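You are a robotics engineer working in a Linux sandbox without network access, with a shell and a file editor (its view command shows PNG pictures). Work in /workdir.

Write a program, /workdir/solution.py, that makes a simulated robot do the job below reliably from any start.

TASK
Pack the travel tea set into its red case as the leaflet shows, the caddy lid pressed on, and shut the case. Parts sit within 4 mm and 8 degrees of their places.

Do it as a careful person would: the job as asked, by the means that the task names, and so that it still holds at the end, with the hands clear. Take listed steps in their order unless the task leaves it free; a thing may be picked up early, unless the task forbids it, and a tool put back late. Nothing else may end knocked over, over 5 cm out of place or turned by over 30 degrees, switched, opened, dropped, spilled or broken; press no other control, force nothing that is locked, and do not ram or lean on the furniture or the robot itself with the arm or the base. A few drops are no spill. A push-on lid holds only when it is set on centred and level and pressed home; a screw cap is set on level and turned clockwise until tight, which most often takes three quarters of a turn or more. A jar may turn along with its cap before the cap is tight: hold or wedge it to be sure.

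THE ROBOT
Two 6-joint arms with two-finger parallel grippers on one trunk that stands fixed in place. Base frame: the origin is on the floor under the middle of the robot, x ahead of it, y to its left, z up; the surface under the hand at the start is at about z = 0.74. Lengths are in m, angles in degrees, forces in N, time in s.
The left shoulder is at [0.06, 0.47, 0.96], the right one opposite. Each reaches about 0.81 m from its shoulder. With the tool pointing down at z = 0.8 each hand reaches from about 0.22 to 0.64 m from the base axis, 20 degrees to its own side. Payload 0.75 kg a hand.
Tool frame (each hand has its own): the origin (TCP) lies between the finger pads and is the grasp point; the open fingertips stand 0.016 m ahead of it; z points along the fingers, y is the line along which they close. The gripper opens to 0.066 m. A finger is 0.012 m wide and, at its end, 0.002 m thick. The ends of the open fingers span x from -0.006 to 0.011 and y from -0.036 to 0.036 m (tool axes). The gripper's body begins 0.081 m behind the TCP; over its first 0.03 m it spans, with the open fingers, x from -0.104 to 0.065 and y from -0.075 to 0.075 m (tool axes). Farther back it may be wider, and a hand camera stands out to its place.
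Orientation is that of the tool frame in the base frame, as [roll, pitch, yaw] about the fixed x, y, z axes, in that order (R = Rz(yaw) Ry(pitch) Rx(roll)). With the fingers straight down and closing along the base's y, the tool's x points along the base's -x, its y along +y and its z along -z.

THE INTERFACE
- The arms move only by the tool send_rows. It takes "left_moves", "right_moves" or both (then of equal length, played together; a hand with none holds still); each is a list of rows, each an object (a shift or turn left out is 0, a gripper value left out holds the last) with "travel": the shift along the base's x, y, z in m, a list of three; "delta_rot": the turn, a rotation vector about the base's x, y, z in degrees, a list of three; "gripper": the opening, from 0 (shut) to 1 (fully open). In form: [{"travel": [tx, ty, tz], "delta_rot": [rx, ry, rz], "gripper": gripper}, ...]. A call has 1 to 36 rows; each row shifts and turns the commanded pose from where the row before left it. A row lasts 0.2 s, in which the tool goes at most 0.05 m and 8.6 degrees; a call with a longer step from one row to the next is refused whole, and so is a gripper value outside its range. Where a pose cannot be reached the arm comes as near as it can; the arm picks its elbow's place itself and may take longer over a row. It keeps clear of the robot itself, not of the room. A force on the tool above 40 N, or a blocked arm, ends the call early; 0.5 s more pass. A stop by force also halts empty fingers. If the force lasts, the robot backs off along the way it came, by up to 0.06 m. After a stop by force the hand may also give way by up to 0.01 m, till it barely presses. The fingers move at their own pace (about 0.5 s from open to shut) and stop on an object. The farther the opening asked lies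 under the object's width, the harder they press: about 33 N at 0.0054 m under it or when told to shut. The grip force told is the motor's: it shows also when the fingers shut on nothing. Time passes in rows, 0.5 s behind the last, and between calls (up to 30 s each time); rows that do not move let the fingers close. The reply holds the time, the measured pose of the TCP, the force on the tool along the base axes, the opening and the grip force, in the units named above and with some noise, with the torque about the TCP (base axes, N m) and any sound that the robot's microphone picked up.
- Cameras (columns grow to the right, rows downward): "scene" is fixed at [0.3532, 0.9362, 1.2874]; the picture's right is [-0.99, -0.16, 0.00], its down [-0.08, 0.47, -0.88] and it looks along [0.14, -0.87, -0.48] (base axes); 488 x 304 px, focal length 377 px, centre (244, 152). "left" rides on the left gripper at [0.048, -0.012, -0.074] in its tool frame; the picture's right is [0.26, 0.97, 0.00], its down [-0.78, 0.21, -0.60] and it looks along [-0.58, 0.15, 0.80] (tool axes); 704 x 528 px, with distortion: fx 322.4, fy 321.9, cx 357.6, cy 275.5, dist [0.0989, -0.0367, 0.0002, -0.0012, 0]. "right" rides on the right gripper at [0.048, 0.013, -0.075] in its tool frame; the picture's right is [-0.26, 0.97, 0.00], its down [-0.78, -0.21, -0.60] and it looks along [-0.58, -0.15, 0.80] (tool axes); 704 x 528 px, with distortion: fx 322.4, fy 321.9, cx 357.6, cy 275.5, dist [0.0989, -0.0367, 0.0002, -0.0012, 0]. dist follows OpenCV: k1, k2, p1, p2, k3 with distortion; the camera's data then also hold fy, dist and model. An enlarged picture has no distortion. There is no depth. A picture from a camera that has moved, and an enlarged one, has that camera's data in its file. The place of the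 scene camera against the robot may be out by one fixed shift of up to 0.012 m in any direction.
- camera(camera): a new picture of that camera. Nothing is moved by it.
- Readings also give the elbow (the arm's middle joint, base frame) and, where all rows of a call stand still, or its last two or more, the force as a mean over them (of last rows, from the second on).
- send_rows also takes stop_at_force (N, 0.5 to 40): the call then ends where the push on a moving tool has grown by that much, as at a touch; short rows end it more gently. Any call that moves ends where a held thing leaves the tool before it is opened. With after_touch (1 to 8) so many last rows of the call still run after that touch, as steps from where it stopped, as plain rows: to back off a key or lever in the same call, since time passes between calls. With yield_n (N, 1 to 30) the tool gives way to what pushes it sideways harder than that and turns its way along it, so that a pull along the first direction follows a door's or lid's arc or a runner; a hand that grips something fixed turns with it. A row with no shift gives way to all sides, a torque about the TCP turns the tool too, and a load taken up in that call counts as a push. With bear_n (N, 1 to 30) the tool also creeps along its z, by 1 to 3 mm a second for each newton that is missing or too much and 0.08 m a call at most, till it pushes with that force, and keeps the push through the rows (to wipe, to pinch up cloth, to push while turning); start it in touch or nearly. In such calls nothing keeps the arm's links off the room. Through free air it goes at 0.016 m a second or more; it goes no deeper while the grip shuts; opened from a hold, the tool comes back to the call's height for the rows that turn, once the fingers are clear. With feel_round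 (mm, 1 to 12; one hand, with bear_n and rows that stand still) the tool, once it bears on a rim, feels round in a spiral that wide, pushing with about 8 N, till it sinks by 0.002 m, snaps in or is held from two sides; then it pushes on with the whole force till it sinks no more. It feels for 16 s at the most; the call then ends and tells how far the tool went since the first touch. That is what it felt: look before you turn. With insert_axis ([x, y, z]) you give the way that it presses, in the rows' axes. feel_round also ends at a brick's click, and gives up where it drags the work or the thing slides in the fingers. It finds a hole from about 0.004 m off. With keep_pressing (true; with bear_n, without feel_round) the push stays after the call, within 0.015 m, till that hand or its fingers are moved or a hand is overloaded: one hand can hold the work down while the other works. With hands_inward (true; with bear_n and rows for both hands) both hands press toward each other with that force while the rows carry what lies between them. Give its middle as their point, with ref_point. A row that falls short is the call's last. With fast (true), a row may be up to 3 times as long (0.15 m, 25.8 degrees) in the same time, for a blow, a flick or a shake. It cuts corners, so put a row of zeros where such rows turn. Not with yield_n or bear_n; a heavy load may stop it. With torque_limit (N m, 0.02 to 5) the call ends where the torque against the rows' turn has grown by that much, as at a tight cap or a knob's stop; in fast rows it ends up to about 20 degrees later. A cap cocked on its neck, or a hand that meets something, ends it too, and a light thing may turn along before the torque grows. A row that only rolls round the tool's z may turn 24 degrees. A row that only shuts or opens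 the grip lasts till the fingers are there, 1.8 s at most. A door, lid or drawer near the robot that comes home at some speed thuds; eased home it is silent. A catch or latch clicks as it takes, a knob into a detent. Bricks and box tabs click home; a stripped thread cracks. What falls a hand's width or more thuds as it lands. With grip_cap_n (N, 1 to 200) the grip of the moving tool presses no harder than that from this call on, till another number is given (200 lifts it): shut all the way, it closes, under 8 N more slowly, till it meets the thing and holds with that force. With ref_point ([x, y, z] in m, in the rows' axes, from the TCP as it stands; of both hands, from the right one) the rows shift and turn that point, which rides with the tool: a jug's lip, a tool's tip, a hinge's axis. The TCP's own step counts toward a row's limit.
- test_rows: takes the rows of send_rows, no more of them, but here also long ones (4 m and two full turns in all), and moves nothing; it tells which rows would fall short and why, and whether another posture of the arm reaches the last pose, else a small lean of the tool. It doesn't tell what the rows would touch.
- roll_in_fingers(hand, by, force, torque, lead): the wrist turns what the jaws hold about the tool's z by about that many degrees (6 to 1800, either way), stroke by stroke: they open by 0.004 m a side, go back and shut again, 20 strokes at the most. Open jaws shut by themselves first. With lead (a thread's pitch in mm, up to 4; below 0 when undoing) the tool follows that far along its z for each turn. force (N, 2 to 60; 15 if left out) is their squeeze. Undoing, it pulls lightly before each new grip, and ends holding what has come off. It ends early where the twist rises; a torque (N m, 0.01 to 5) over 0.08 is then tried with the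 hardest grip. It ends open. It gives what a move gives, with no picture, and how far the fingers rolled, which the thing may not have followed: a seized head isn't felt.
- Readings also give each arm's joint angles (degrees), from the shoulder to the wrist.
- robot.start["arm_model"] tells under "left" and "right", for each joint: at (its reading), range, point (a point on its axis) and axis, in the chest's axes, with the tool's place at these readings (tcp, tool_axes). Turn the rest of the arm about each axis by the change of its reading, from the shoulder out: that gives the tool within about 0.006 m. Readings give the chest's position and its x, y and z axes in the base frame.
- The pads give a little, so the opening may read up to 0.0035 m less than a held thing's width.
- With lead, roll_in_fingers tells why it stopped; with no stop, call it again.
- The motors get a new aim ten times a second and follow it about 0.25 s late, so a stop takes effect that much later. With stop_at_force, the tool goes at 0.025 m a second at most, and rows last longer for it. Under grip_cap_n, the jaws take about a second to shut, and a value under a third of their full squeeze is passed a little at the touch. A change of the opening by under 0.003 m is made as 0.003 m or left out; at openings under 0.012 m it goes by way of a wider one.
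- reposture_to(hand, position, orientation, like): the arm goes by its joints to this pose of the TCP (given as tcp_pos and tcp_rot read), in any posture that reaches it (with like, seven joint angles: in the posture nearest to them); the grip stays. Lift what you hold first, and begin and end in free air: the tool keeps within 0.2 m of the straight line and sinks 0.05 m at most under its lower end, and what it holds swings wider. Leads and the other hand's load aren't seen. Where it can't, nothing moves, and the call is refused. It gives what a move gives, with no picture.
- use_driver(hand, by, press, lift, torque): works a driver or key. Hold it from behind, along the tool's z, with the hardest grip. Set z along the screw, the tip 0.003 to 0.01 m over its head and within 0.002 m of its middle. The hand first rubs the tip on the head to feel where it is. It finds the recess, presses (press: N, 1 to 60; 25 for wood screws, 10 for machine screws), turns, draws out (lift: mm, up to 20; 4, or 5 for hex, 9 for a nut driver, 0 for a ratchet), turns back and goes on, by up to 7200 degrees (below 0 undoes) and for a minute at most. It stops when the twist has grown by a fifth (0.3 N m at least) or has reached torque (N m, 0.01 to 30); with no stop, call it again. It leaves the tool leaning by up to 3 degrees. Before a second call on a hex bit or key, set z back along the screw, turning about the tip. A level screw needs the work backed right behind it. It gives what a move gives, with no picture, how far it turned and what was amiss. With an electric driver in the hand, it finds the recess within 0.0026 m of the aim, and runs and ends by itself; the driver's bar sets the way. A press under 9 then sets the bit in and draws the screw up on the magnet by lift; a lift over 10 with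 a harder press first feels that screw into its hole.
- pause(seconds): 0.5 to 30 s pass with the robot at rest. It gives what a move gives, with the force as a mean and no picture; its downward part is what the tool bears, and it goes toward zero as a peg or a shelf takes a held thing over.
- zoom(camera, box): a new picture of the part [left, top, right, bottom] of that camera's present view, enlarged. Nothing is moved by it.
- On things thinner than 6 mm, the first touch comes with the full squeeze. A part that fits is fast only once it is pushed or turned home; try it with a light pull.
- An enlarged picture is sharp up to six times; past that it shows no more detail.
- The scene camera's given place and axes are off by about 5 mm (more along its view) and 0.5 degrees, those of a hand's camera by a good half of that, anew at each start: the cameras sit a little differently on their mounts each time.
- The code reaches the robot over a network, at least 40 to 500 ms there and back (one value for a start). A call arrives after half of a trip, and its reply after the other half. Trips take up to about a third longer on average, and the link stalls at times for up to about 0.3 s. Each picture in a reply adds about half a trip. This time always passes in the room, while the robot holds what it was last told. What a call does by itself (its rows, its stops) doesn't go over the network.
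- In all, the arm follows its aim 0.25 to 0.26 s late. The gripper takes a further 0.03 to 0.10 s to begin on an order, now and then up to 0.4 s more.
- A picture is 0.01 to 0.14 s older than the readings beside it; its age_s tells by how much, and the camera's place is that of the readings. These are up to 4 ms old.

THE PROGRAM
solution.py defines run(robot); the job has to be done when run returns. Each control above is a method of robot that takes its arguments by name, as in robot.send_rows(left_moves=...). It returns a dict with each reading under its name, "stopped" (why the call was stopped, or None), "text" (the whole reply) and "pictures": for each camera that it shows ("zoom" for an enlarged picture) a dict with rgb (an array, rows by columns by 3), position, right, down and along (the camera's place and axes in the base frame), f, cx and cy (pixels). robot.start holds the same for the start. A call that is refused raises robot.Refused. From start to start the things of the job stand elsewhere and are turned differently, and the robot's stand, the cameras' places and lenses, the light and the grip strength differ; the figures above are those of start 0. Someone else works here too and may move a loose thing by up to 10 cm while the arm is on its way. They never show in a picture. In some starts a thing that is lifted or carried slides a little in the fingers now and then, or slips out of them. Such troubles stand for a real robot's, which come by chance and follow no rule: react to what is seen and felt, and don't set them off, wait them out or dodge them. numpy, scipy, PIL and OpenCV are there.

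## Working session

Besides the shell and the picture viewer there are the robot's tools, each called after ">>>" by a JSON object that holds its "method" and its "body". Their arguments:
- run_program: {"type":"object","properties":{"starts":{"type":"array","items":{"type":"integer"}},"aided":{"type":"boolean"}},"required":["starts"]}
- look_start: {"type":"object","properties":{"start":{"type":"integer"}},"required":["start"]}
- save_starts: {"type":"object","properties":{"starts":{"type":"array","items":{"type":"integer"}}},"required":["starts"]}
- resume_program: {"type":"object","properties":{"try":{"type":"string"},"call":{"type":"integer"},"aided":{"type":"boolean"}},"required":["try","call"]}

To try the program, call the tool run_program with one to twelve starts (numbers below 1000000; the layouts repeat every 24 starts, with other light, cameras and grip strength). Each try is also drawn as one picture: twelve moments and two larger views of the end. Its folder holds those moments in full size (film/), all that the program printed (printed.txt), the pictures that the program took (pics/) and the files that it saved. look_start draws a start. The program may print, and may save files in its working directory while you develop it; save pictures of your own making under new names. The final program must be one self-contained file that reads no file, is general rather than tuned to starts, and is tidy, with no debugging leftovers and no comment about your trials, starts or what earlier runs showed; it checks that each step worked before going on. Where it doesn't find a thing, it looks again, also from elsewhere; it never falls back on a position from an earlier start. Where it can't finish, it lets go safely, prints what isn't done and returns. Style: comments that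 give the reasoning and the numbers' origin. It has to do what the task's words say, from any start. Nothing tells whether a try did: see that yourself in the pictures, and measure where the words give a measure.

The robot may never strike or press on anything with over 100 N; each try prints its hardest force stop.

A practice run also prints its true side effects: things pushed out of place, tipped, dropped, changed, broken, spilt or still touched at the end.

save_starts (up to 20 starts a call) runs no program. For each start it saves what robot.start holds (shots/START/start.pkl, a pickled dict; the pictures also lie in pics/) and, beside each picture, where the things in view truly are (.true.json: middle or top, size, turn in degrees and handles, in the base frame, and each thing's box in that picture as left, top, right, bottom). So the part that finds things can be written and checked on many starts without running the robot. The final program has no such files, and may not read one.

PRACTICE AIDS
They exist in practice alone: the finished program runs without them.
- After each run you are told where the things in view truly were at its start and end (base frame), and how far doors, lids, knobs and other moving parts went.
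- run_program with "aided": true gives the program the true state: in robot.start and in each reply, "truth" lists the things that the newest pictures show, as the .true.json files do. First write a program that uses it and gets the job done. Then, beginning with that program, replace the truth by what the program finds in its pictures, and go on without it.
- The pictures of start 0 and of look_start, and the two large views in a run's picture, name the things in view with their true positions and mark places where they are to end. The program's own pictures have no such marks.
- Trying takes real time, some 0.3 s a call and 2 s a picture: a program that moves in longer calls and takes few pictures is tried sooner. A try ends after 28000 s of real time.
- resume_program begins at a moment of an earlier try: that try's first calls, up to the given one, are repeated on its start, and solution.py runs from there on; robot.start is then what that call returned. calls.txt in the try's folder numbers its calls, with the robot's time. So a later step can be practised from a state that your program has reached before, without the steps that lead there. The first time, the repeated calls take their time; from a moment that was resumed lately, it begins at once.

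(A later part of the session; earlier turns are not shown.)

```bash
cd /workdir && cat src/30_arm.py
```

```text
# ---------------------------------------------------------------- the arms
# Link lengths follow from arm_model. The six angles here are: the waist's heading, the upper
# arm's pitch below level, the elbow's bend, the forearm's roll, the wrist's bend and its roll.

UPPER_ARM, FOREARM, WRIST_TO_TCP = 0.3058, 0.3000, 0.1997
FOOT_TO_SHOULDER = 0.127
TOOL_IN_WRIST = np.array([[0.0, 0, 1], [0, 1, 0], [-1, 0, 0]])
DOWN = np.diag([-1.0, 1, -1])
TIP = 16 * MM                               # the fingertips stand this far ahead of the TCP
PAD = np.array([3.9 * MM, 0, TIP])          # the middle between their edges, which are what grips
FULL_OPEN = 66 * MM
STIFFNESS = np.array([45, 260, 220, 80, 37, 10])    # N m per radian: the forces read, over the command's lead

# The joints' ranges in those angles, less some room for corrections. The elbow and the wrist
# also stay off straight, where a small move of the tool needs a large one of the joints.
JOINT_LOW = np.array([-150, -150, 18, -120, 16, -168]) * DEG
JOINT_HIGH = np.array([150, -9.7, 150, 120, 122, 168]) * DEG

# What calibration finds for an arm, with the spread expected of it: the joints' zeros,
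# the shift and tilt of the arm's foot, the shift and turn of the camera on its mount.
ERROR_SPREAD = np.r_[np.array([1.5, 0.7, 0.7, 3, 2, 3]) * DEG,
                     1.5 * MM, 1.5 * MM, 0.5 * MM, 0.4 * DEG, 0.4 * DEG, 0.01 * DEG,
                     [3.5 * MM] * 3, [0.3 * DEG] * 3]


def lags(joints):
    """How far the command leads the joints: to carry the arm, and for friction whichever way they move.

    At the shoulder both grow with the wrist's distance. The figures are means over many moves.
    """
    reach = UPPER_ARM * np.cos(joints[1]) + FOREARM * np.cos(joints[1] + joints[2])
    return np.array([0, -2.4 * reach, -0.7, 0, 0.25, 0]) * DEG, np.array([0.1, 1.7 * reach, 0.35, 0.15, 0.1, 0]) * DEG


def tool_rotation(heading, tilt=0.0, lean=0.0):
    """Fingers down, swung toward the heading by tilt (about their closing line), then sideways by lean."""
    return turn('z', heading) @ turn('x', lean) @ turn('y', -np.asarray(tilt)) @ DOWN


def finger_corners(opening, side, levels):
    """Corners of one finger's cross-sections, at the given distances behind its tip."""
    levels = np.asarray(levels) * MM
    steps = np.array([0, 56, 66, 74, 90]) * MM

    def taper(*values):
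        return np.interp(levels, steps, values) * MM

    xs = taper(-1.2, -21.3, -24, -24, -20), taper(8.9, 27.3, 31, 28, 20)
    ys = taper(0, 3, 3, 3, 3), taper(2.5, 24, 26, 26, 26)
    return np.concatenate([np.c_[x, side * (opening / 2 + y), TIP - levels] for x in xs for y in ys])


def hand_balls(opening):
    """The hand as balls (x, y, z, radius) in the tool's frame, measured in side views."""
    balls = []
    for side in (-1, 1):
        corners = finger_corners(opening, side, (0, 9, 19, 30, 43, 56, 70)).reshape(4, -1, 3)
        points = np.concatenate([*corners, (corners[1] + corners[3]) / 2])
        balls.append(np.c_[points, np.zeros(len(points))])
    rail = grid((-16, 12), span(63, 21), (-87,), (18,))
    housing = grid((-90, -66, -42), (-7, 7), (-118,), (22,))
    others = np.array([(55, 13, -84, 14), (55, -13, -84, 14), (36, 0, -88, 16),
                       (-6, 0, -125, 34), (0, 0, -157, 34), (0, 0, -195, 30)])
    return np.concatenate(balls + [rail * MM, housing * MM, others * MM])


class Arm:
    """One arm: its calibrated geometry, and moves that allow for the joints' friction."""

    def __init__(self, robot, side):
        self.robot, self.side = robot, side
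        self.outward = 1 if side == 'left' else -1
        start = robot.start
        self.shoulder = np.add(start['arm_model'][side]['point'][1], start['chest position'])
        self.errors = np.zeros(len(ERROR_SPREAD))
        self.read(start)
        self.mount = inverse(self.tool) @ camera_pose(start['pictures'][side])
        self.lens = Lens(start['pictures'][side])
        self.white = np.zeros(3)            # the logarithms of the foam's colour in this camera
        self.trim = np.zeros(6)             # what the command's lead was last seen to lack
        self.aim = self.resting(self.joints)    # the commanded pose, as joint angles
        self.held = None                    # the part in the fingers,
        self.hold = None                    # its pose in the tool's frame,
        self.width = 0.0                    # and its width where it is held
        self.heard = ''                     # the sounds during its moves

    # -- geometry; errors = 0 gives the poses that the robot reads and is commanded in

    def root(self, errors):
        foot = frame(self.shoulder - FOOT_TO_SHOULDER * UP)
        return foot @ small_move(errors[6:12]) @ frame(FOOT_TO_SHOULDER * UP)

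    def links(self, joints, errors):
        """Poses of the forearm, at the elbow, and of the tool."""
        q = np.moveaxis(joints + errors[:6], -1, 0)
        upper = turn('z', q[0]) @ turn('y', q[1])
        forearm = self.root(errors) @ frame(UPPER_ARM * upper[..., 0], upper @ turn('y', q[2]))
        wrist = turn('x', q[3]) @ turn('y', q[4]) @ turn('x', q[5]) @ TOOL_IN_WRIST
        return forearm, forearm @ frame([FOREARM, 0, 0] + WRIST_TO_TCP * wrist[..., 2], wrist)

    def joints_for(self, tool, errors=None):
        """Joint angles, elbow up, for tool poses. Out of reach, the elbow comes out straight."""
        errors = self.errors if errors is None else errors
        tool = inverse(self.root(errors)) @ tool
        x, y, z = np.moveaxis(tool[..., :3, 3] - WRIST_TO_TCP * tool[..., :3, 2], -1, 0)
        far = np.clip(np.sqrt(x * x + y * y + z * z), 0.05, UPPER_ARM + FOREARM - 1e-6)
        waist = np.arctan2(y, x)
        pitch = -np.arctan2(z, np.hypot(x, y)) - np.arccos(
            (UPPER_ARM ** 2 + far ** 2 - FOREARM ** 2) / (2 * UPPER_ARM * far))
        elbow = np.arccos((far ** 2 - UPPER_ARM ** 2 - FOREARM ** 2) / (2 * UPPER_ARM * FOREARM))
        w = turn('y', -pitch - elbow) @ turn('z', -waist) @ tool[..., :3, :3] @ TOOL_IN_WRIST.T
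        return np.stack([waist, pitch, elbow, np.arctan2(w[..., 1, 0], -w[..., 2, 0]),
                         np.arccos(np.clip(w[..., 0, 0], -1, 1)),
                         np.arctan2(w[..., 0, 1], w[..., 0, 2])], -1) - errors[:6]

    def leeway(self, tools):
        """How far the tightest joint stays from its limit; below zero a pose is out of reach."""
        joints = self.joints_for(tools)
        return np.minimum(joints - JOINT_LOW, JOINT_HIGH - joints).min(-1)

    def eye_at(self, joints, errors):
        """The camera's pose: x to the picture's right, y down, z along the view."""
        mount = frame(errors[12:15]) @ self.mount @ small_move(np.r_[0, 0, 0, errors[15:18]])
        return self.links(joints, errors)[1] @ mount

    @property
    def tool(self):
        return self.links(self.joints, self.errors)[1]

    @property
    def eye(self):
        return self.eye_at(self.joints, self.errors)

    def clearance(self, tools, solids, opening, load=None):
        """For each tool pose, the least gap from hand, forearm and load (points) to the solids."""
        balls = hand_balls(opening)
        if load is not None:
            balls = np.r_[balls, np.c_[load, np.zeros(len(load))]]
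        along = grid(np.linspace(0, FOREARM, 11), (0,), (0,))
        forearm = self.links(self.joints_for(tools), self.errors)[0]
        points = np.concatenate([carry(tools, balls[:, :3]), carry(forearm, along)], 1)
        radii = np.r_[balls[:, 3], np.full(len(along), 28 * MM)]
        gaps = np.full(points.shape[:2], 0.05)      # more room than this is of no interest
        sizes = np.broadcast_to(radii, gaps.shape)
        for solid in solids:
            corners = solid.corners()
            near = np.all((points > corners.min(0) - 0.085) & (points < corners.max(0) + 0.085), -1)
            gaps[near] = np.minimum(gaps[near], solid.distance(points[near]) - sizes[near])
        # Only fingers and load may come down to the table.
        body = radii > 0
        return np.minimum(gaps.min(1), (points[:, body, 2] - radii[body]).min(1) - TABLE)

    # -- motion

    def read(self, reply):
        rotation = Rotation.from_euler('xyz', reply[self.side + '_tcp_rot'], degrees=True).as_matrix()
        self.joints = self.joints_for(frame(reply[self.side + '_tcp_pos'], rotation), 0 * self.errors)
        self.opening = reply[self.side + '_opening']
        self.squeeze = reply[self.side + '_finger_force']
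        self.force = np.array(reply[self.side + '_force'])  #DEV

    def resting(self, joints):
        """The command under which the joints stay at these angles."""
        return joints + lags(joints)[0] + self.trim

    def send(self, aims, opening=None, pace=1.0, **options):
        """Commands the joint angles in turn."""
        poses = self.links(np.array([self.aim, *aims]), 0 * self.errors)[1]
        rows = []
        for before, after in zip(poses, poses[1:]):
            travel = after[:3, 3] - before[:3, 3]
            swing = Rotation.from_matrix(after[:3, :3] @ before[:3, :3].T).as_rotvec(degrees=True)
            count = int(max(norm(travel) / 0.049, norm(swing) / 8.5) / pace) + 1   # a row's limits
            rows += [{'travel': (travel / count).tolist(), 'delta_rot': (swing / count).tolist()}
                     for _ in range(count)]
        if opening is not None:
            rows[0]['gripper'] = float(np.clip(opening / FULL_OPEN, 0, 1))
        for first in range(0, len(rows), 36):
            try:
                reply = self.robot.send_rows(**{self.side + '_moves': rows[first:first + 36]}, **options)
            except self.robot.Refused as refusal:
                raise Trouble(f'the {self.side} arm refused a move: {refusal}') from None
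            self.read(reply)
            self.heard += ''.join(line for line in reply['text'].splitlines() if line.startswith('heard'))
            if reply['stopped'] or 'out of reach' in reply['text']:
                # A stop makes the measured pose the command; else that is the nearest one in reach.
                self.trim = np.zeros(6)
                self.aim = self.joints if reply['stopped'] else self.resting(self.joints)
                raise Trouble(f'the {self.side} arm: {reply["stopped"] or "fell short"}')
        self.aim = np.array(aims[-1])

    def drive(self, path, opening=None, pace=1.0, free=True, **options):
        """Takes the joints through a list of angles; free says that the move ends out of touch.

        Each joint is commanded ahead by its friction's lag. That lead is taken back at the end,
        or the joint would creep on for seconds.
        """
        last, way, aims = self.joints, np.zeros(6), []
        for joints in path:
            moves = np.abs(joints - last) > 0.02 * DEG
            way, last = np.where(moves, np.sign(joints - last), way), np.where(moves, joints, last)
            aims.append(self.resting(joints) + way * lags(joints)[1])
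        self.send(aims + [aims[-1], aims[-1], self.resting(path[-1])], opening, pace, **options)
        if free:
            # More than 1.5 degrees would not be friction, but something in the way.
            self.trim = np.clip(self.trim + np.clip(path[-1] - self.joints, -DEG, DEG), -1.5 * DEG, 1.5 * DEG)

    def follow(self, tools, opening=None, pace=1.0, free=True, **options):
        self.drive(self.joints_for(np.reshape(tools, (-1, 4, 4))), opening, pace, free, **options)

    def glide(self, tool, step=8 * MM, free=True, **options):
        """Moves in a straight line, by one step in 0.2 s."""
        self.follow(straight(self.tool, tool, step), free=free, **options)

    def place_of(self, point):
        return carry(self.tool, np.array([point]))[0]

    def settle(self, tool, tolerance):
        """Glides to a pose, and on till the fingertips are there."""
        for _ in range(4):
            self.glide(tool)
            if norm(self.place_of(PAD) - carry(tool, PAD[None])[0]) < tolerance:
                break
        if _ > 1: note('settle', _, (self.place_of(PAD) - carry(tool, PAD[None])[0]) / MM)  #DEV

    def nudge(self, by):
        """Shifts the command itself."""
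        exact = 0 * self.errors
        self.send([self.joints_for(shifted(self.links(self.aim, exact)[1], by), exact)])

    def lower(self, point, goal, step, slack):
        """Lowers a point of the tool's frame to the goal, steering it sideways after each step.

        Going one way only, the joints follow to within 1 mm. It ends early once the command has
        gone on by slack without the tool. Returns the height that is left.
        """
        behind = 0.0
        for _ in range(40):
            off = goal - self.place_of(point)
            TRACE.append(off)  #DEV
            if off[2] > -0.4 * MM or behind > slack:
                break
            down = min(step, 0.5 * MM - 0.7 * off[2])
            self.nudge((*np.clip(0.6 * off[:2], -MM, MM), -down))
            sunk = goal[2] - self.place_of(point)[2] - off[2]
            behind = behind + down - sunk if sunk < 0.5 * down else 0.0
        trace()  #DEV
        return -off[2]

    def touch_down(self, point, goal):
        """Lowers a point of the tool's frame until it bears on something at about the goal."""
        self.lower(point, goal + 2 * MM * UP, 4 * MM, 16 * MM)
        self.lower(point, goal - 3 * MM * UP, 1.5 * MM, 2 * MM)

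    def bear_down(self, joints, force):
        """Commands so far past these joint angles that the fingertips push straight down with that force."""
        tools = self.links(joints + np.r_[np.zeros((1, 6)), 1e-4 * np.eye(6)], self.errors)[1]
        heights = carry(tools, PAD[None])[:, 0, 2]
        self.send([self.resting(joints) + force * (heights[0] - heights[1:]) / 1e-4 / STIFFNESS])

    def relax(self):
        """Takes back whatever the arm presses with."""
        self.send([self.resting(self.joints)])

    def set_fingers(self, opening, **options):
        self.send([self.aim, self.aim], opening, **options)
```

```bash
cd /workdir && head -c 29000 src/90_packing.py
```

```text
# ---------------------------------------------------------------- packing

FIRM = 34                                   # N: push fits and catches take up to 25, the joints' friction some more


class Packer(Watcher):
    """Does the job, looking before and after each step."""

    unsure = False                          # whether there has been trouble since things were last seen

    # -- taking and leaving

    def reach_down(self, arm, tool):
        """Lowers the open fingers round what they are to grip."""
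        left = arm.lower(PAD, carry(tool, PAD[None])[0], 7 * MM, 20 * MM)
        arm.relax()
        if left > 3 * MM:
            raise Trouble('something is in the way of the fingers')

    def take(self, arm, part, grip):
        arm.width = width_in(part, grip)
        self.travel(arm, backed_off(part, part.pose @ grip), opening_for(arm.width))
        view = View(arm)
        self.see_part([view], part)
        self.review(view, but=part)
        arm.settle(clear_of(part, part.pose @ grip), 3 * MM)
        self.reach_down(arm, part.pose @ grip)
        self.see_part([View(arm)], part)
        arm.set_fingers(arm.width - 10 * MM)            # far enough under its width for the full squeeze
        note('opening', arm.opening / MM, 'width', part.width / MM)  #DEV
        arm.held, arm.hold = part, inverse(arm.tool) @ part.pose
        arm.hold[1, 3] -= carry(arm.hold @ grip, PAD[None])[0, 1]       # the fingers centre it
        arm.hold = inverse(settled(part, inverse(arm.hold)[None])[0])
        arm.settle(shifted(arm.tool, (HOVER + part.depth * bool(self.supports(part, part.pose))) * UP), 6 * MM)
        self.see_held(View(arm))

    def carry_over(self, arm, pose, height):
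        """Brings the held part above a pose. Returns the turn, if any, that it is best set down with."""
        strain, turns = self.strain(arm, arm.held, pose, inverse(arm.hold)[None], spare=0)
        if not np.isfinite(strain[0]):
            raise Trouble(f'the {arm.held.name} cannot be set down as it is held')
        self.travel(arm, shifted(pose @ turns[0] @ inverse(arm.hold), height * UP))
        return turns[0]

    def let_go(self, arm):
        """Opens the fingers and lifts them off. Returns a view from there."""
        part = arm.held
        arm.relax()
        part.pose, arm.held = arm.tool @ arm.hold, None
        arm.set_fingers(opening_for(arm.width))
        gripping = arm.tool
        arm.settle(clear_of(part, gripping), 5 * MM)
        arm.glide(backed_off(part, gripping))
        return View(arm)

    def set_aside(self, arm, pose):
        part = arm.held
        pose = pose @ self.carry_over(arm, pose, HOVER)
        view = View(arm)
        self.see_held(view)
        self.review(view)
        arm.settle(shifted(pose @ inverse(arm.hold), HOVER / 2 * UP), 3 * MM)
        arm.touch_down(arm.hold[:3, 3], pose[:3, 3])
        note('aside', ((arm.tool @ arm.hold)[:3, 3] - pose[:3, 3]) / MM)  #DEV
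        view = self.let_go(arm)
        part.pose = upright((*part.pose[:2, 3], TABLE), yaw_of(part.pose))
        self.see_part([view], part)

    def put_down(self, arm):
        """Sets the held part on the table, at a place from which it can be taken afresh."""
        pose = self.stopover(arm.held, arm, inverse(arm.hold)[None], np.zeros(1), self.seating(arm.held))[2]
        if pose is None:
            raise Trouble(f'there is no place to put the {arm.held.name} down')
        self.set_aside(arm, pose)

    # -- seating

    def take_aim(self, arm):
        """One picture of the held part and its seat: most errors are the same for both, and drop out."""
        view, part = View(arm), arm.held
        if not self.see_held(view):
            raise Trouble(f'the {part.name} cannot be made out in the fingers')
        self.see_case(view)
        if part.below is not None:
            fit = self.fit_home([view], part.below, 2 * MM)
            if fit.hits > 25 and fit.share > 0.5:
                part.below.pose = fit.pose

    def seat(self, arm):
        part = arm.held
        spin = self.carry_over(arm, part.seat(self.case), part.depth + HOVER)

        def tool_at(height):
            return shifted(part.seat(self.case) @ spin @ inverse(arm.hold), height * UP)

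        for attempt in range(10):
            self.take_aim(arm)
            arm.settle(tool_at(part.depth + 8 * MM), 3 * MM)
            # If it keeps landing on the rim, the aim itself may be off: it is then varied, along a spiral.
            varied = turn('z', 2.4 * attempt) @ (0.15 * MM * max(attempt - 1, 0), 0, 0)
            foot, bottom = arm.hold[:3, 3], part.seat(self.case)[:3, 3] + varied
            arm.lower(foot, bottom + (part.depth + 2.5 * MM) * UP, 3 * MM, 20 * MM)
            if arm.lower(foot, bottom + (part.depth - 3 * MM) * UP, 1.5 * MM, 6 * MM) < 1.5 * MM:
                break
            # Only a little way up: should the stopper have caught after all, the caddy stays in its hole.
            arm.glide(tool_at(part.depth + 8 * MM))
        arm.lower(foot, bottom - MM * UP, 5 * MM, 3 * MM)
        view = self.let_go(arm)
        self.see_case(view)
        part.pose = part.seat(self.case) @ spin
        self.see_part([view], part)
        if part.spout is not None:
            self.see_spout(part)

    def misfit(self, part):
        """How far a part is off its seat, as a share of the 4 mm and 8 degrees that the job allows."""
        off = inverse(part.seat(self.case)) @ part.pose
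        middle = part.height / 2 * UP
        twist = wrap(yaw_of(off), part.period) if part.period else 0
        return max(norm(carry(off, middle[None])[0] - middle) / (4 * MM), np.hypot(tilt_of(off), twist) / (8 * DEG))

    def sits_well(self, part):
        return part.snapped if part.snaps else self.misfit(part) < 0.8       # the rest is for the error of seeing

    def press(self, places, without):
        """Presses on one of the places with shut fingers, harder and harder until something snaps in.

        Returns how far above the place the fingertips were in the end.
        """
        arm, tool, tip = self.plan_push(places, without)
        place = carry(tool, tip[None])[0]
        self.travel(arm, shifted(tool, HOVER * UP), 0)
        arm.settle(shifted(tool, HOVER / 2 * UP), 3 * MM)
        arm.touch_down(tip, place)
        touching, height = arm.joints, (arm.place_of(tip) - place)[2]
        for push in np.arange(6, FIRM + 1, 4):
            if self.heard_catch():
                break
            try:
                arm.bear_down(touching, push)
            except Trouble:
                if push < 30:
                    raise
                break                       # with the friction that it reads, the robot's own limit is reached
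            height = (arm.place_of(tip) - place)[2]
            note('  push', push, arm.force, (arm.place_of(tip) - place) / MM)  #DEV
        arm.relax()
        arm.glide(shifted(tool, HOVER * UP))
        arm.set_fingers(0.03)               # so that the camera sees between them
        return height

    def heard_catch(self):
        return any(sound in arm.heard for arm in self.arms for sound in ('snap', 'click'))

    def listen_afresh(self):
        for arm in self.arms:
            arm.heard = ''

    def press_home(self, part):
        self.press(carry(part.pose, part.height * UP[None]), [part])
        part.snapped = self.heard_catch()
        view = View(self.busy)
        self.see_case(view)
        self.see_part([view], part)

    def bring(self, part, arm, grip, stopover):
        self.take(arm, part, grip)
        self.listen_afresh()
        if stopover is None:
            self.seat(arm)
        else:
            self.set_aside(arm, stopover)

    def move(self, part, keep_off=None):
        """Brings a part to its seat or a step nearer to it; with keep_off, out of the way of these solids."""
        for _ in range(4):
            try:
                plan = self.plan(part, keep_off)
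            except Trouble:
                if keep_off or self.can_pack(part):
                    self.bring(*self.plan_clearing(part, keep_off))
                else:
                    self.place_case()
            else:
                return self.bring(part, *plan)
        raise Trouble(f'the {part.name} stays hemmed in')

    def pack(self, part):
        presses = 0
        for _ in range(6):
            if self.sits_well(part) and (presses or part.snapped or not part.is_tight):
                part.pose = upright((*part.pose[:2, 3], part.seat(self.case)[2, 3]), yaw_of(part.pose))
                part.packed = True
                return
            if part.is_tight and self.misfit(part) < 2 and presses < 3:
                self.press_home(part)
                presses += 1
            else:
                self.move(part)
                presses = 0
        raise Trouble(f'the {part.name} does not come to sit in its place')

    def sort_cups(self):
        """The cups are alike, so each is to go to the hole on its own side."""
        cups = [part for part in self.loose_parts() if part.kind == 'cup']
        for cup, pose in zip(cups, sorted((cup.pose for cup in cups), key=lambda pose: (inverse(self.case) @ pose)[0, 3])):
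            cup.pose = pose

    def inspect(self):
        """Looks at all that can still be seen in the case, and packs again what has left its place."""
        tops = list({part.stack: part for part in self.parts}.values())     # the last of each stack
        for part in tops:
            if not part.packed:
                self.pack(part)
        points = np.concatenate([carry(part.pose, part.outline[::12, 0]) for part in tops])
        views = self.anchored(self.scan(self.nearest_first(self.case[:3, 3])[0], points, 3, (0.18, 0.3)))
        if not views:
            raise Trouble('the packed case cannot be seen')
        for part in tops:
            self.see_part(views, part)
            part.packed = self.sits_well(part)
            if not part.packed:
                raise Trouble(f'the {part.name} has left its place')

    # -- the case

    def stroke(self, path):
        """Pinches the foam and slides the case some way along a path. Returns the rest of the path."""
        arm, grip, width, steps = self.plan_stroke(path)
        self.travel(arm, shifted(self.case @ grip, 0.04 * UP), opening_for(width))
        view = View(arm)
        self.see_case(view)
        self.review(view)
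        arm.settle(shifted(self.case @ grip, 0.02 * UP), 3 * MM)
        self.reach_down(arm, self.case @ grip)
        arm.set_fingers(width - 10 * MM)
        note('pinch', arm.opening / MM, width / MM)  #DEV
        hold, trim = inverse(arm.tool) @ self.case, arm.trim
        try:
            for case in path[:steps]:
                arm.follow(shifted(case @ inverse(hold), MM * UP), pace=0.3)
                # The trim makes up for the case's drag, but must not build up against the table.
                arm.trim = trim + 0.8 * (arm.trim - trim)
                note('  slid', as_six(inverse(case) @ arm.tool @ hold) / ([MM] * 3 + [DEG] * 3), arm.force, arm.opening / MM)  #DEV
        finally:
            arm.trim, case = trim, arm.tool @ hold
            self.put_case(upright((*case[:2, 3], FOAM_TOP), yaw_of(case)))
        arm.relax()
        arm.set_fingers(opening_for(width))
        arm.settle(shifted(arm.tool, 0.04 * UP), 6 * MM)
        self.find_case_again()
        return path[steps:]

    def place_case(self):
        """Slides the case to where the hands can work in it, unless they can as it stands."""
        for _ in range(3):
            if self.is_workable():
                return
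            goal, swing, parts = self.plan_case()
            path = self.slide_to(goal, swing)
            # What the tray and the open lid sweep over, with 2 cm to spare.
            swept = [Solid.between(case, (-0.18, -0.135, -0.03), (0.18, 0.23, 0.03)) for case in path[::-3]]
            for part in parts:
                self.move(part, swept + case_solids(goal))
            while len(path):
                path = self.stroke(path)

    def lower_lid(self):
        """Leads the lid down by its handle, held so lightly that the bar turns in the fingers."""
        cost, arm, rows = self.plan_lid()
        if not np.isfinite(cost):
            raise Trouble('neither hand can reach the handle')
        note('lid', arm.side, cost, rows[::4].ravel() / DEG)  #DEV
        tools = np.concatenate([self.handle_grips(row[0], row[None, 1:]) for row in rows])
        back = frame((0, 0, -0.03))
        self.travel(arm, tools[0] @ back, 24 * MM)
        arm.settle(tools[0], 2 * MM)
        arm.send([arm.aim] * 6, 0, grip_cap_n=8)
        for tool, angle in zip(tools[1:], rows[1:, 0]):
            if not 6 * MM < arm.opening < 15 * MM:          # the bar is 10 mm thick
                raise Trouble('the handle is not in the fingers')
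            arm.follow(tool, pace=0.3 if angle > 10 * DEG else 0.1, free=False)
            self.lid_angle = angle
            note('  lid', angle / DEG, (arm.place_of(PAD) - carry(tool, PAD[None])[0]) / MM, arm.force, arm.opening / MM)  #DEV
        arm.relax()
        arm.set_fingers(20 * MM, grip_cap_n=200)
        arm.glide(arm.tool @ back)

    def shut(self):
        if self.lid_angle > 4 * DEG:
            self.listen_afresh()
            self.lower_lid()
        near_front = grid(span(60, 30) * MM, (-85 * MM,), (HINGE[2] + LID_DEPTH,))
        height = self.press(carry(self.case, near_front), ['lid'])
        note('shut', self.heard_catch(), height / MM)  #DEV
        if not self.heard_catch() and height > 3 * MM:
            raise Trouble('the lid does not go down')

    # -- going on after trouble

    def withdraw(self, arm):
        """Frees the hand from whatever it was at: straight up, or back along the fingers if there is more room."""
        arm.relax()
        if arm.held:
            with contextlib.suppress(Trouble):
                self.feel_held(arm)
        if not arm.held and arm.squeeze > 3:
            arm.set_fingers(opening_for(arm.opening), grip_cap_n=200)
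        steps = grid((0,), (0,), np.arange(0.01, 0.051, 0.01))
        ways = [shifted(arm.tool, steps), arm.tool @ frame(-steps)][:1 if arm.held else 2]
        ways = [way[np.minimum.accumulate(arm.leeway(way)) > -3 * DEG] for way in ways]
        solids = self.solids([arm.held, 'lost'])
        rooms = [min(arm.clearance(way, solids, arm.opening).min(), 2 * MM) if len(way) else -1 for way in ways]
        if max(rooms) > -1:
            arm.follow(ways[np.argmax(rooms)])

    def regroup(self):
        """After trouble nothing is taken for granted: the hand is freed, and the things are seen afresh."""
        self.withdraw(self.busy)
        if self.lid_angle < LID_OPEN:
            self.see_lid()
        else:
            self.find_case_again()
        self.find_lost()
        for arm in self.arms:
            if arm.held:
                self.put_down(arm)

    def insist(self, step, *things):
        for attempt in range(7):
            try:
                if self.unsure:
                    self.regroup()
                self.unsure = False
                mark(' '.join([step.__name__] + [thing.name for thing in things]) + "'" * attempt)  #DEV
                return step(*things)
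            except Trouble as trouble:
                print('Trouble:', trouble)
                self.unsure = True
        raise Trouble('no way on was found')

    def do_job(self):
        self.calibrate()
        self.survey()
        with contextlib.suppress(Trouble):  # it is tried again when a part can't be packed otherwise
            self.insist(self.place_case)
        self.sort_cups()
        for part in self.parts:
            self.insist(self.pack, part)
        self.insist(self.inspect)
        self.insist(self.shut)

    def clear_hands(self):
        for arm in sorted(self.arms, key=lambda arm: arm is not self.busy):
            try:
                if arm.held:
                    self.put_down(arm)
                self.park(arm)
            except Trouble as trouble:
                print(f'The {arm.side} hand stays where it is:', trouble)


def run(robot):
    packer = Packer(robot)
    try:
        packer.do_job()
        print('The tea set is packed and the case is shut.')
    except Trouble as trouble:
        unpacked = [part.name for part in packer.parts if not part.packed]
        print(f'Not done, as {trouble}. The case is not shut. Not packed:', ', '.join(unpacked) or 'nothing')
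        with contextlib.suppress(Trouble):
            packer.withdraw(packer.busy)
    packer.clear_hands()
```

```bash
cd /workdir && cat src/70_planning.py
```

```text
# ---------------------------------------------------------------- choosing grips

HOVER = 22 * MM                             # how far above a thing the hand stops to look


@functools.cache
def grips_for(part):
    """Tool poses, in the part's frame, in which it can be held, and how awkward each is."""
    tilts = np.arange(-45, 56, 5) * DEG
    if part.is_bar:
        # Past 25 degrees of lean, the far finger would pass over the tongs.
        leans = span(40 if part.kind == 'scoop' else 25, 5) * DEG
        ways = grid(np.arange(0, part.period - DEG, np.pi), tilts, leans, span(0.4, 0.4) * part.radius)
    elif part.spout is not None:
        ways = grid(np.r_[span(60, 7.5) - 90, span(60, 7.5) + 90] * DEG, tilts, (0,), (0,))
    else:
        ways = grid((0,), tilts, (0,), (0,))
    heading, tilt, lean, along = ways.T
    # Fingers that lean take the scoop by its near wall, which leans the same way.
    aside = -11.5 * MM * np.sign(lean) * (np.abs(lean) > 7 * DEG) * (part.kind == 'scoop')
    # On a bar's flat side the lower end of a tilted fingertip counts, not its middle.
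    places = np.c_[along, aside, part.grip_z + part.is_bar * 4 * MM * np.abs(np.sin(tilt))]
    grips = frame(places, tool_rotation(heading, tilt, lean)) @ frame(-PAD)
    # With a little tilt the camera sees both the foot of the part and what is under it.
    # A thin knob, though, would swing into line with the fingers.
    best_tilt = 10 * DEG if part.is_bar or part.width > 0.02 else 0
    # The picture ends 43 mm from the fingers; only with both ends in it can a bar be placed lengthwise.
    unseen = np.maximum(part.radius + np.cos(heading) * along - 43 * MM, 0)
    awkward = ((1 + part.is_tight) * ((tilt - best_tilt) / (30 * DEG)) ** 2
               + np.abs(lean) / (10 * DEG) + np.abs(along) / 0.08 + np.minimum(unseen / 0.02, 1.3))
    if part.spout is not None:              # the fingers have to pass it on their way down
        fingers = np.concatenate([finger_corners(part.width, side, np.arange(0, 50, 4)) for side in (-1, 1)])
        passing = carry(grips, fingers)[:, None] + grid((0,), (0,), np.arange(0, 0.03, 0.005))[:, None]
        clear = part.solids(np.eye(4))[-1].distance(passing).min((1, 2)) > 4 * MM
        grips, awkward = grips[clear], awkward[clear]
    return grips, awkward


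def width_in(part, grip):
    """How wide the part is where that grip takes it: off its middle, that is its 3 mm wall."""
    return 3 * MM if abs(carry(grip, PAD[None])[0, 1]) > 6 * MM else part.width


def settled(part, grips):
    """The grips as they are once the part is lifted: it rolls until it lies flat against the fingers."""
    lean = np.arcsin(grips[:, 2, 1])
    roll = np.clip(lean, -7 * DEG, 7 * DEG) * (part.kind == 'scoop') - lean     # the slant of the scoop's wall
    rotations = Rotation.from_rotvec(np.cross(grips[:, :3, 1], UP) * (roll / np.cos(lean))[:, None]).as_matrix()
    return frame(carry(grips, PAD[None])[:, 0], rotations @ grips[:, :3, :3]) @ frame(-PAD)


def opening_for(width):
    return min(width + 13 * MM, FULL_OPEN)


def clear_of(part, tools):
    """From a grip, the tool pose with the fingertips just above the part."""
    return shifted(tools, (part.height - part.grip_z + 9 * MM) * UP)


def backed_off(part, tools):
    """From a grip, the tool pose from which to look at the part: back along the camera's line of sight."""
    return clear_of(part, tools) @ frame(HOVER * np.array([0.44, 0, -0.9]))


class Planner(Scene):
    """Chooses which hand takes a part and how, and where to set it down for another grip."""

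    def cramp(self, arm, stations, solids, opening, spare=1.0):
        """How cramped the arm is over some stations (stations x choices x pose); infinite if it can't be there.

        A plan is made with something to spare, as the move itself will come out a little different.
        """
        leeway = arm.leeway(stations).min(0)
        cramp = np.full(len(leeway), np.inf)
        near = leeway > (4 * spare - 3) * DEG
        if near.any():
            room = np.min([arm.clearance(tools[near], solids, opening) for tools in stations], 0)
            twist = np.abs(arm.joints_for(stations[0][near])[:, 5])
            cramp[near] = np.where(room < spare * 3 * MM, np.inf, 3 * np.maximum(1 - room / (12 * MM), 0) ** 2
                                   + 2 * np.maximum(1 - leeway[near] / (15 * DEG), 0) ** 2 + 0.15 * twist)
        return cramp

    def strain(self, arm, part, pose, grips, spare=1.0):
        """For each grip, how cramped it is with the part at that pose.

        The part may be turned in any way that leaves it looking the same; the best turns are returned too.
        """
        turns = upright((0, 0, 0), np.arange(0, 359 * DEG, part.period or 10 * DEG))
        tools = (pose @ turns @ grips[:, None]).reshape(-1, 4, 4)
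        stations = np.array([tools, shifted(tools, (part.depth + HOVER) * UP), backed_off(part, tools)])
        solids = self.solids(without=[part] + self.supports(part, pose))
        strain = self.cramp(arm, stations, solids, opening_for(part.width), spare).reshape(len(grips), -1)
        return strain.min(1), turns[strain.argmin(1)]

    def supports(self, part, pose):
        """What a part at that pose stands in or on."""
        if norm((pose - part.seat(self.case))[:2, 3]) > 0.02:
            return []
        return ['tray'] if part.below is None else [part.below] + self.supports(part.below, pose)

    def grips_at(self, part, pose):
        """For each arm and each of the part's grips, what it costs at that pose."""
        grips, awkward = grips_for(part)
        usable = np.abs(grips[:, 2, 1]) < (0.01 if self.supports(part, pose) else 1)    # no leaning on the foam
        costs = np.full((2, len(grips)), np.inf)
        costs[:, usable] = [self.strain(arm, part, pose, grips[usable])[0] for arm in self.arms]
        return costs + awkward

    def seating(self, part):
        return self.grips_at(part, part.seat(self.case))

    def retaking(self, arm, part, pose, costs):
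        """About the least that it costs to take a part from a pose, if its grips have these costs besides."""
        order = np.argsort(costs)[:np.isfinite(costs).sum()]
        for some in (order[:25], order[::3]) if part.period else (order[:3], order):
            least = np.min(costs[some] + self.strain(arm, part, pose, grips_for(part)[0][some])[0])
            if np.isfinite(least):
                break
        return least

    def stopover(self, part, arm, grips, costs, onward):
        """The best free place on the table for a part that is brought in one of these grips.

        onward tells what each arm and grip cost for the step after.
        Returns the whole cost, the grip's number and the part's pose there.
        """
        takers = np.flatnonzero(np.isfinite(onward).any(1))
        best = (np.inf, 0, None)
        if len(takers) == 0:
            return best
        places = grid(np.arange(0.22, 0.72, 0.01), span(0.62, 0.01), [TABLE + 0.01] * (4 if part.period else 1))
        poses = upright(places - 0.01 * UP, self.random.uniform(-np.pi, np.pi, len(places)))
        # The part lies within its half width of these points.
        core = carry(poses, grid(np.unique(span(1, 0.5) * (part.radius - part.half_width)),
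                                 (0, -0.015)[:1 + (part.spout is not None)], (0.01, 0.05)))
        room = np.min([solid.distance(core) for solid in self.solids(without=[part])]
                      + [5 * MM - self.table.distance(core)], (0, 2)) - part.half_width
        ranges = np.array([norm((places - who.shoulder)[:, :2]) for who in self.arms])
        # Beyond 0.56 m from a shoulder the hand has to tilt more and more.
        stretch = np.maximum(ranges - 0.56, 0) / 0.1
        hassle = 2 * np.maximum(1 - room / 0.04, 0) + norm(places - part.pose[:3, 3]) + norm(
            places - part.seat(self.case)[:3, 3])
        promise = hassle + stretch[self.arms.index(arm)] ** 2 + stretch[takers].min(0) ** 2
        promise += self.random.uniform(0, 1.5, len(places)) + np.where(room > 12 * MM, 0, np.inf)
        for tried, k in enumerate(np.argsort(promise)[:min(np.isfinite(promise).sum(), 500)]):
            if tried > (150 if part.period else 40) and np.isfinite(best[0]):
                break
            pose = poses[k]
            there = costs + self.strain(arm, part, pose, grips)[0] + hassle[k]
            if there.min() + onward.min() < best[0]:
                away = min(self.retaking(self.arms[t], part, pose, onward[t]) for t in takers)
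                best = min(best, (there.min() + away, there.argmin(), pose), key=lambda plan: plan[0])
        return best

    def plan(self, part, keep_off=None):
        """The arm and the grip with which to take a part, and a stopover's pose if it needs one.

        With keep_off, the part is only to be set aside, out of the way of these solids.
        """
        grips, awkward = grips_for(part)
        taking = self.grips_at(part, part.pose)
        onward = np.array([awkward, awkward]) if keep_off else self.seating(part)
        direct = taking + onward - awkward + (np.inf if keep_off else 0)
        plans = [(costs.min(), arm, costs.argmin(), None) for arm, costs in zip(self.arms, direct)]
        for arm, costs in zip(self.arms, taking):
            if costs.min() + 2 < direct.min():          # a second grip counts as 2
                some = np.argsort(costs)[:min(np.isfinite(costs).sum(), 40 if part.period else 12)]
                with self.supposing(more=keep_off or ()):
                    cost, k, pose = self.stopover(part, arm, settled(part, grips[some]), costs[some], onward)
                plans.append((cost + 2, arm, some[k], pose))
        cost, arm, k, stopover = min(plans, key=lambda plan: plan[0])
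        if not np.isfinite(cost):
            raise Trouble(f'neither hand can move the {part.name} from where it is')
        note('plan', part.name, arm.side, cost=cost, direct=direct.min(), grip=Rotation.from_matrix(grips[k][:3, :3] @ DOWN).as_euler('ZYX', degrees=True) * [1, -1, 1], via=None if stopover is None else stopover[:2, 3])  #DEV
        return arm, self.strain(arm, part, part.pose, grips[k:k + 1])[1][0] @ grips[k], stopover

    def alone(self, part):
        """For planning: the scene with no other part on the table."""
        return self.supposing(gone=[other for other in self.loose_parts() if other is not part])

    def plan_clearing(self, part, keep_off=None):
        """For a part that others hinder: the one to set aside first, and the plan for that."""
        with self.alone(part):
            arm, grip, stopover = self.plan(part, keep_off)
        spots = [carry(part.pose @ grip, -0.04 * UP[None])[0]] + ([] if stopover is None else [stopover[:3, 3]])
        needed = [Solid(frame(spot), (0.12, 0.12, 0.12), True) for spot in spots]
        tight = spots[-1 if np.isfinite(self.grips_at(part, part.pose).min()) else 0]
        for other in sorted(self.loose_parts(), key=lambda other: norm(other.pose[:2, 3] - tight[:2]))[:4]:
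            if other is not part:
                with contextlib.suppress(Trouble):
                    return other, *self.plan(other, needed + (keep_off or []))
        raise Trouble(f'no room can be made for moving the {part.name}')

    def plan_push(self, places, without):
        """The arm and the tool pose with which shut fingers bear on one of the places, and their point that does."""
        number, heading, tilt = grid(range(len(places)), np.arange(0, 360, 15) * DEG, np.arange(0, 50, 5) * DEG).T
        tips = PAD + np.outer(tilt > 0, (5 * MM, 0, 0))         # tilted, the fingertips touch with their lower end
        tools = frame(places[number.astype(int)], tool_rotation(heading, tilt)) @ frame(-tips)
        stations = np.array([tools, shifted(tools, HOVER * UP)])
        costs = np.array([self.cramp(arm, stations, self.solids(without), 0) + (tilt / (20 * DEG)) ** 2
                          + (arm is not self.busy) for arm in self.arms])
        who, k = np.unravel_index(costs.argmin(), costs.shape)
        if not np.isfinite(costs[who, k]):
            raise Trouble('neither hand can press there')
        return self.arms[who], tools[k], tips[k]

    # -- the case's lid

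    def handle_grips(self, angle, ways):
        """Tool poses round the handle's bar. A way is the dip about the bar, the tilt along it, and the roll."""
        dip, tilt, roll = ways.T
        rotations = turn('x', -dip - np.pi / 2) @ turn('y', tilt) @ turn('z', roll)
        return lid_pose(self.case, angle) @ frame(HANDLE, rotations) @ frame((-PAD[0], 0, -4 * MM))

    def plan_lid(self, count=18):
        """The cost of shutting the lid by its handle, the arm, and the lid's angles with the hand's way at each.

        The round bar turns freely in the fingers, so the hand may take another slant at each angle.
        """
        ways = grid(span(80, 5), span(40, 10), (0, 180)) * DEG
        angles = np.linspace(self.lid_angle, 0, count)
        change = np.sum(((ways[:, None] - ways) * [1, 2, 100]) ** 2, -1) / max(angles[0] - angles[1], DEG) ** 2
        plans = []
        for arm in self.arms:
            total, before = np.zeros(len(ways)), []
            for angle in angles:
                tools = self.handle_grips(angle, ways)
                stations = [tools] + [tools @ frame((0, 0, -0.03))] * int(angle in angles[[0, -1]])
                with self.supposing(lid_angle=angle, gone=self.parts):
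                    cramp = self.cramp(arm, np.array(stations), self.solids(['handle', 'lost']), 16 * MM)
                before.append(np.argmin(total + 0.2 * change, 1))
                total = np.min(total + 0.2 * change, 1) + cramp
            chosen = [total.argmin()]
            for earlier in before[:0:-1]:
                chosen.insert(0, earlier[chosen[0]])
            plans.append((total.min() / count, arm, np.c_[angles, ways[chosen]]))
        return min(plans, key=lambda plan: plan[0])

    # -- where the case has to stand

    def can_take(self, part):
        """Whether a hand gets at a part with some ease, once the others are out of the way."""
        with self.alone(part):
            return self.grips_at(part, part.pose).min() < 9

    def can_pack(self, part):
        """Whether the hands can bring a part to its seat, once those before it are in theirs."""
        earlier = [other for other in self.loose_parts() if self.parts.index(other) < self.parts.index(part)]
        with self.alone(part), contextlib.suppress(Trouble):
            for other in earlier:
                other.pose = other.seat(self.case)
            return self.seating(part).min() < 4 and bool(self.plan(part))
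        return False

    def is_workable(self):
        """Whether the hands can pack each loose part and shut the lid; those by the lid are the likeliest to fail."""
        parts = sorted(self.loose_parts(), key=lambda part: norm((part.pose - lid_pose(self.case, 0))[:3, 3]))
        return all(map(self.can_take, parts)) and self.plan_lid(6)[0] < 3 and all(map(self.can_pack, parts))

    def handovers(self, case):
        """Roughly how many parts would have to change hands; an arm works up to 0.68 m from its shoulder."""
        return sum(min(max(norm((pose[:3, 3] - arm.shoulder)[:2]) for pose in (part.pose, part.seat(case)))
                       for arm in self.arms) > 0.68 for part in self.loose_parts())

    def slide_to(self, goal, swing):
        """Poses of the case as it is slid to the goal: straight there, then turned by swing on the spot."""
        middle = frame((0, 46 * MM, 0))     # of what the tray and the open lid cover together
        start, end = self.case @ middle, goal @ middle
        there = frame(end[:3, 3], start[:3, :3])
        turns = upright((0, 0, 0), np.linspace(0, swing, int(abs(swing) / (4 * DEG)) + 2)[1:])
        return np.r_[straight(start, there, 12 * MM), there @ turns] @ inverse(middle)

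    def obstacles(self, path, movable):
        """Those of the movable parts that the case would come near on that path, or None if it meets anything else."""
        def gaps(points):
            local = carry(inverse(np.r_[[self.case], path]), points)
            return np.min([solid.distance(local).min(1) for solid in case_solids(np.eye(4), self.lid_angle)], 0)

        corners = carry(path, np.concatenate([solid.corners() for solid in case_solids(np.eye(4), self.lid_angle)]))
        if (min(solid.distance(corners).min() for solid in self.body + self.fixtures + walls_round(self.table)) < 0.015
                or self.table.distance(path[:, :3, 3]).max() > -0.09):
            return None
        near = [(part, gaps(part.corners(part.pose))) for part in self.loose_parts()]
        # A part that is close already does no harm if the case draws away from it.
        if any(gap.min() < min(10 * MM, gap[0] - MM) for part, gap in near if part not in movable):
            return None
        return [part for part, gap in near if part in movable
                and (gap.min() < min(25 * MM, gap[0] - 2 * MM) or gap[3:].min(initial=1) < 12 * MM)]

    def plan_case(self):
        """The easiest slide after which the case faces the robot and all can be reached.

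        Returns its goal and swing, and the parts that have to be set aside first.
        """
        options, movable = [], [part for part in self.loose_parts() if self.can_take(part)]
        for x, y, yaw in grid(np.arange(0.36, 0.49, 0.02), span(0.24, 0.02), np.array([-100, -90, -80]) * DEG):
            goal, short = upright((x, y, self.case[2, 3]), yaw), wrap(yaw - yaw_of(self.case))
            if self.table.distance(case_solids(goal)[0].corners()).max() > -0.01:
                continue
            for swing in [short] + [short - np.sign(short) * 2 * np.pi] * int(abs(short) > 2):
                path = self.slide_to(goal, swing)
                parts = self.obstacles(path, movable)
                if parts is not None:       # setting a part aside is as much work as 20 steps of the slide
                    options.append((len(path) + 20 * (len(parts) + self.handovers(goal)), goal, swing, parts))
        for _, goal, swing, parts in sorted(options, key=lambda option: option[0]):
            with self.supposing(case=goal, gone=parts):
                if self.is_workable():
                    note('case to', goal[:2, 3], yaw_of(goal) / DEG, swing / DEG, *[part.name for part in parts])  #DEV
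                    return goal, swing, parts
        raise Trouble('there is no place for the case at which all can be reached')

    def plan_stroke(self, path):
        """The arm and the grip that take the case furthest along a path, its width, and how many steps that is."""
        # The foam can be pinched between two holes, or with the wall: x, y, heading, width.
        pinches = np.array([(x, -100.8, 0, 24.5) for x in (-108, -36, 36, 108)]
                           + [(x, -64.5, 90, 24) for x in (-145, -72, 0, 72, 145)]
                           + [(-142, 57.7, 90, 32), (-51.6, 57.7, 90, 36), (40, 57.7, 90, 37), (134, 57.7, 90, 48)])
        number, flip, tilt, lean = grid(range(len(pinches)), (0, 180), span(45, 15), span(15, 15)).T
        x, y, heading, width = pinches[number.astype(int)].T
        grips = frame(np.c_[x, y, 0 * x - 9] * MM,
                      tool_rotation((heading + flip) * DEG, tilt * DEG, lean * DEG)) @ frame(-PAD)
        plans = []
        for arm in self.arms:
            cramps = []
            for case in [self.case, *path]:
                with self.supposing(case=case):
                    stations = np.array([case @ grips, shifted(case @ grips, 0.04 * UP)])
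                    cramps.append(self.cramp(arm, stations, self.solids(['tray']), 0.045))
            worst = np.maximum.accumulate(cramps)
            steps = np.sum(worst < 2.5, 0) - 1
            # Far from the middle, the pinch has more twist to bear.
            costs = (worst[steps, np.arange(len(grips))] + (tilt / 30) ** 2 + np.abs(lean) / 3
                     + np.hypot(x, y - 30) / 50 - steps)
            k = costs.argmin()
            plans.append((costs[k], arm, grips[k], width[k] * MM, steps[k]))
        _, arm, grip, width, steps = min(plans, key=lambda plan: plan[0])
        if steps < 1:
            raise Trouble('neither hand can slide the case')
        note('stroke', arm.side, carry(grip, PAD[None])[0] / MM, tilt_of(grip @ frame((0, 0, 0), DOWN)) / DEG, steps, 'of', len(path))  #DEV
        return arm, grip, width, steps
```

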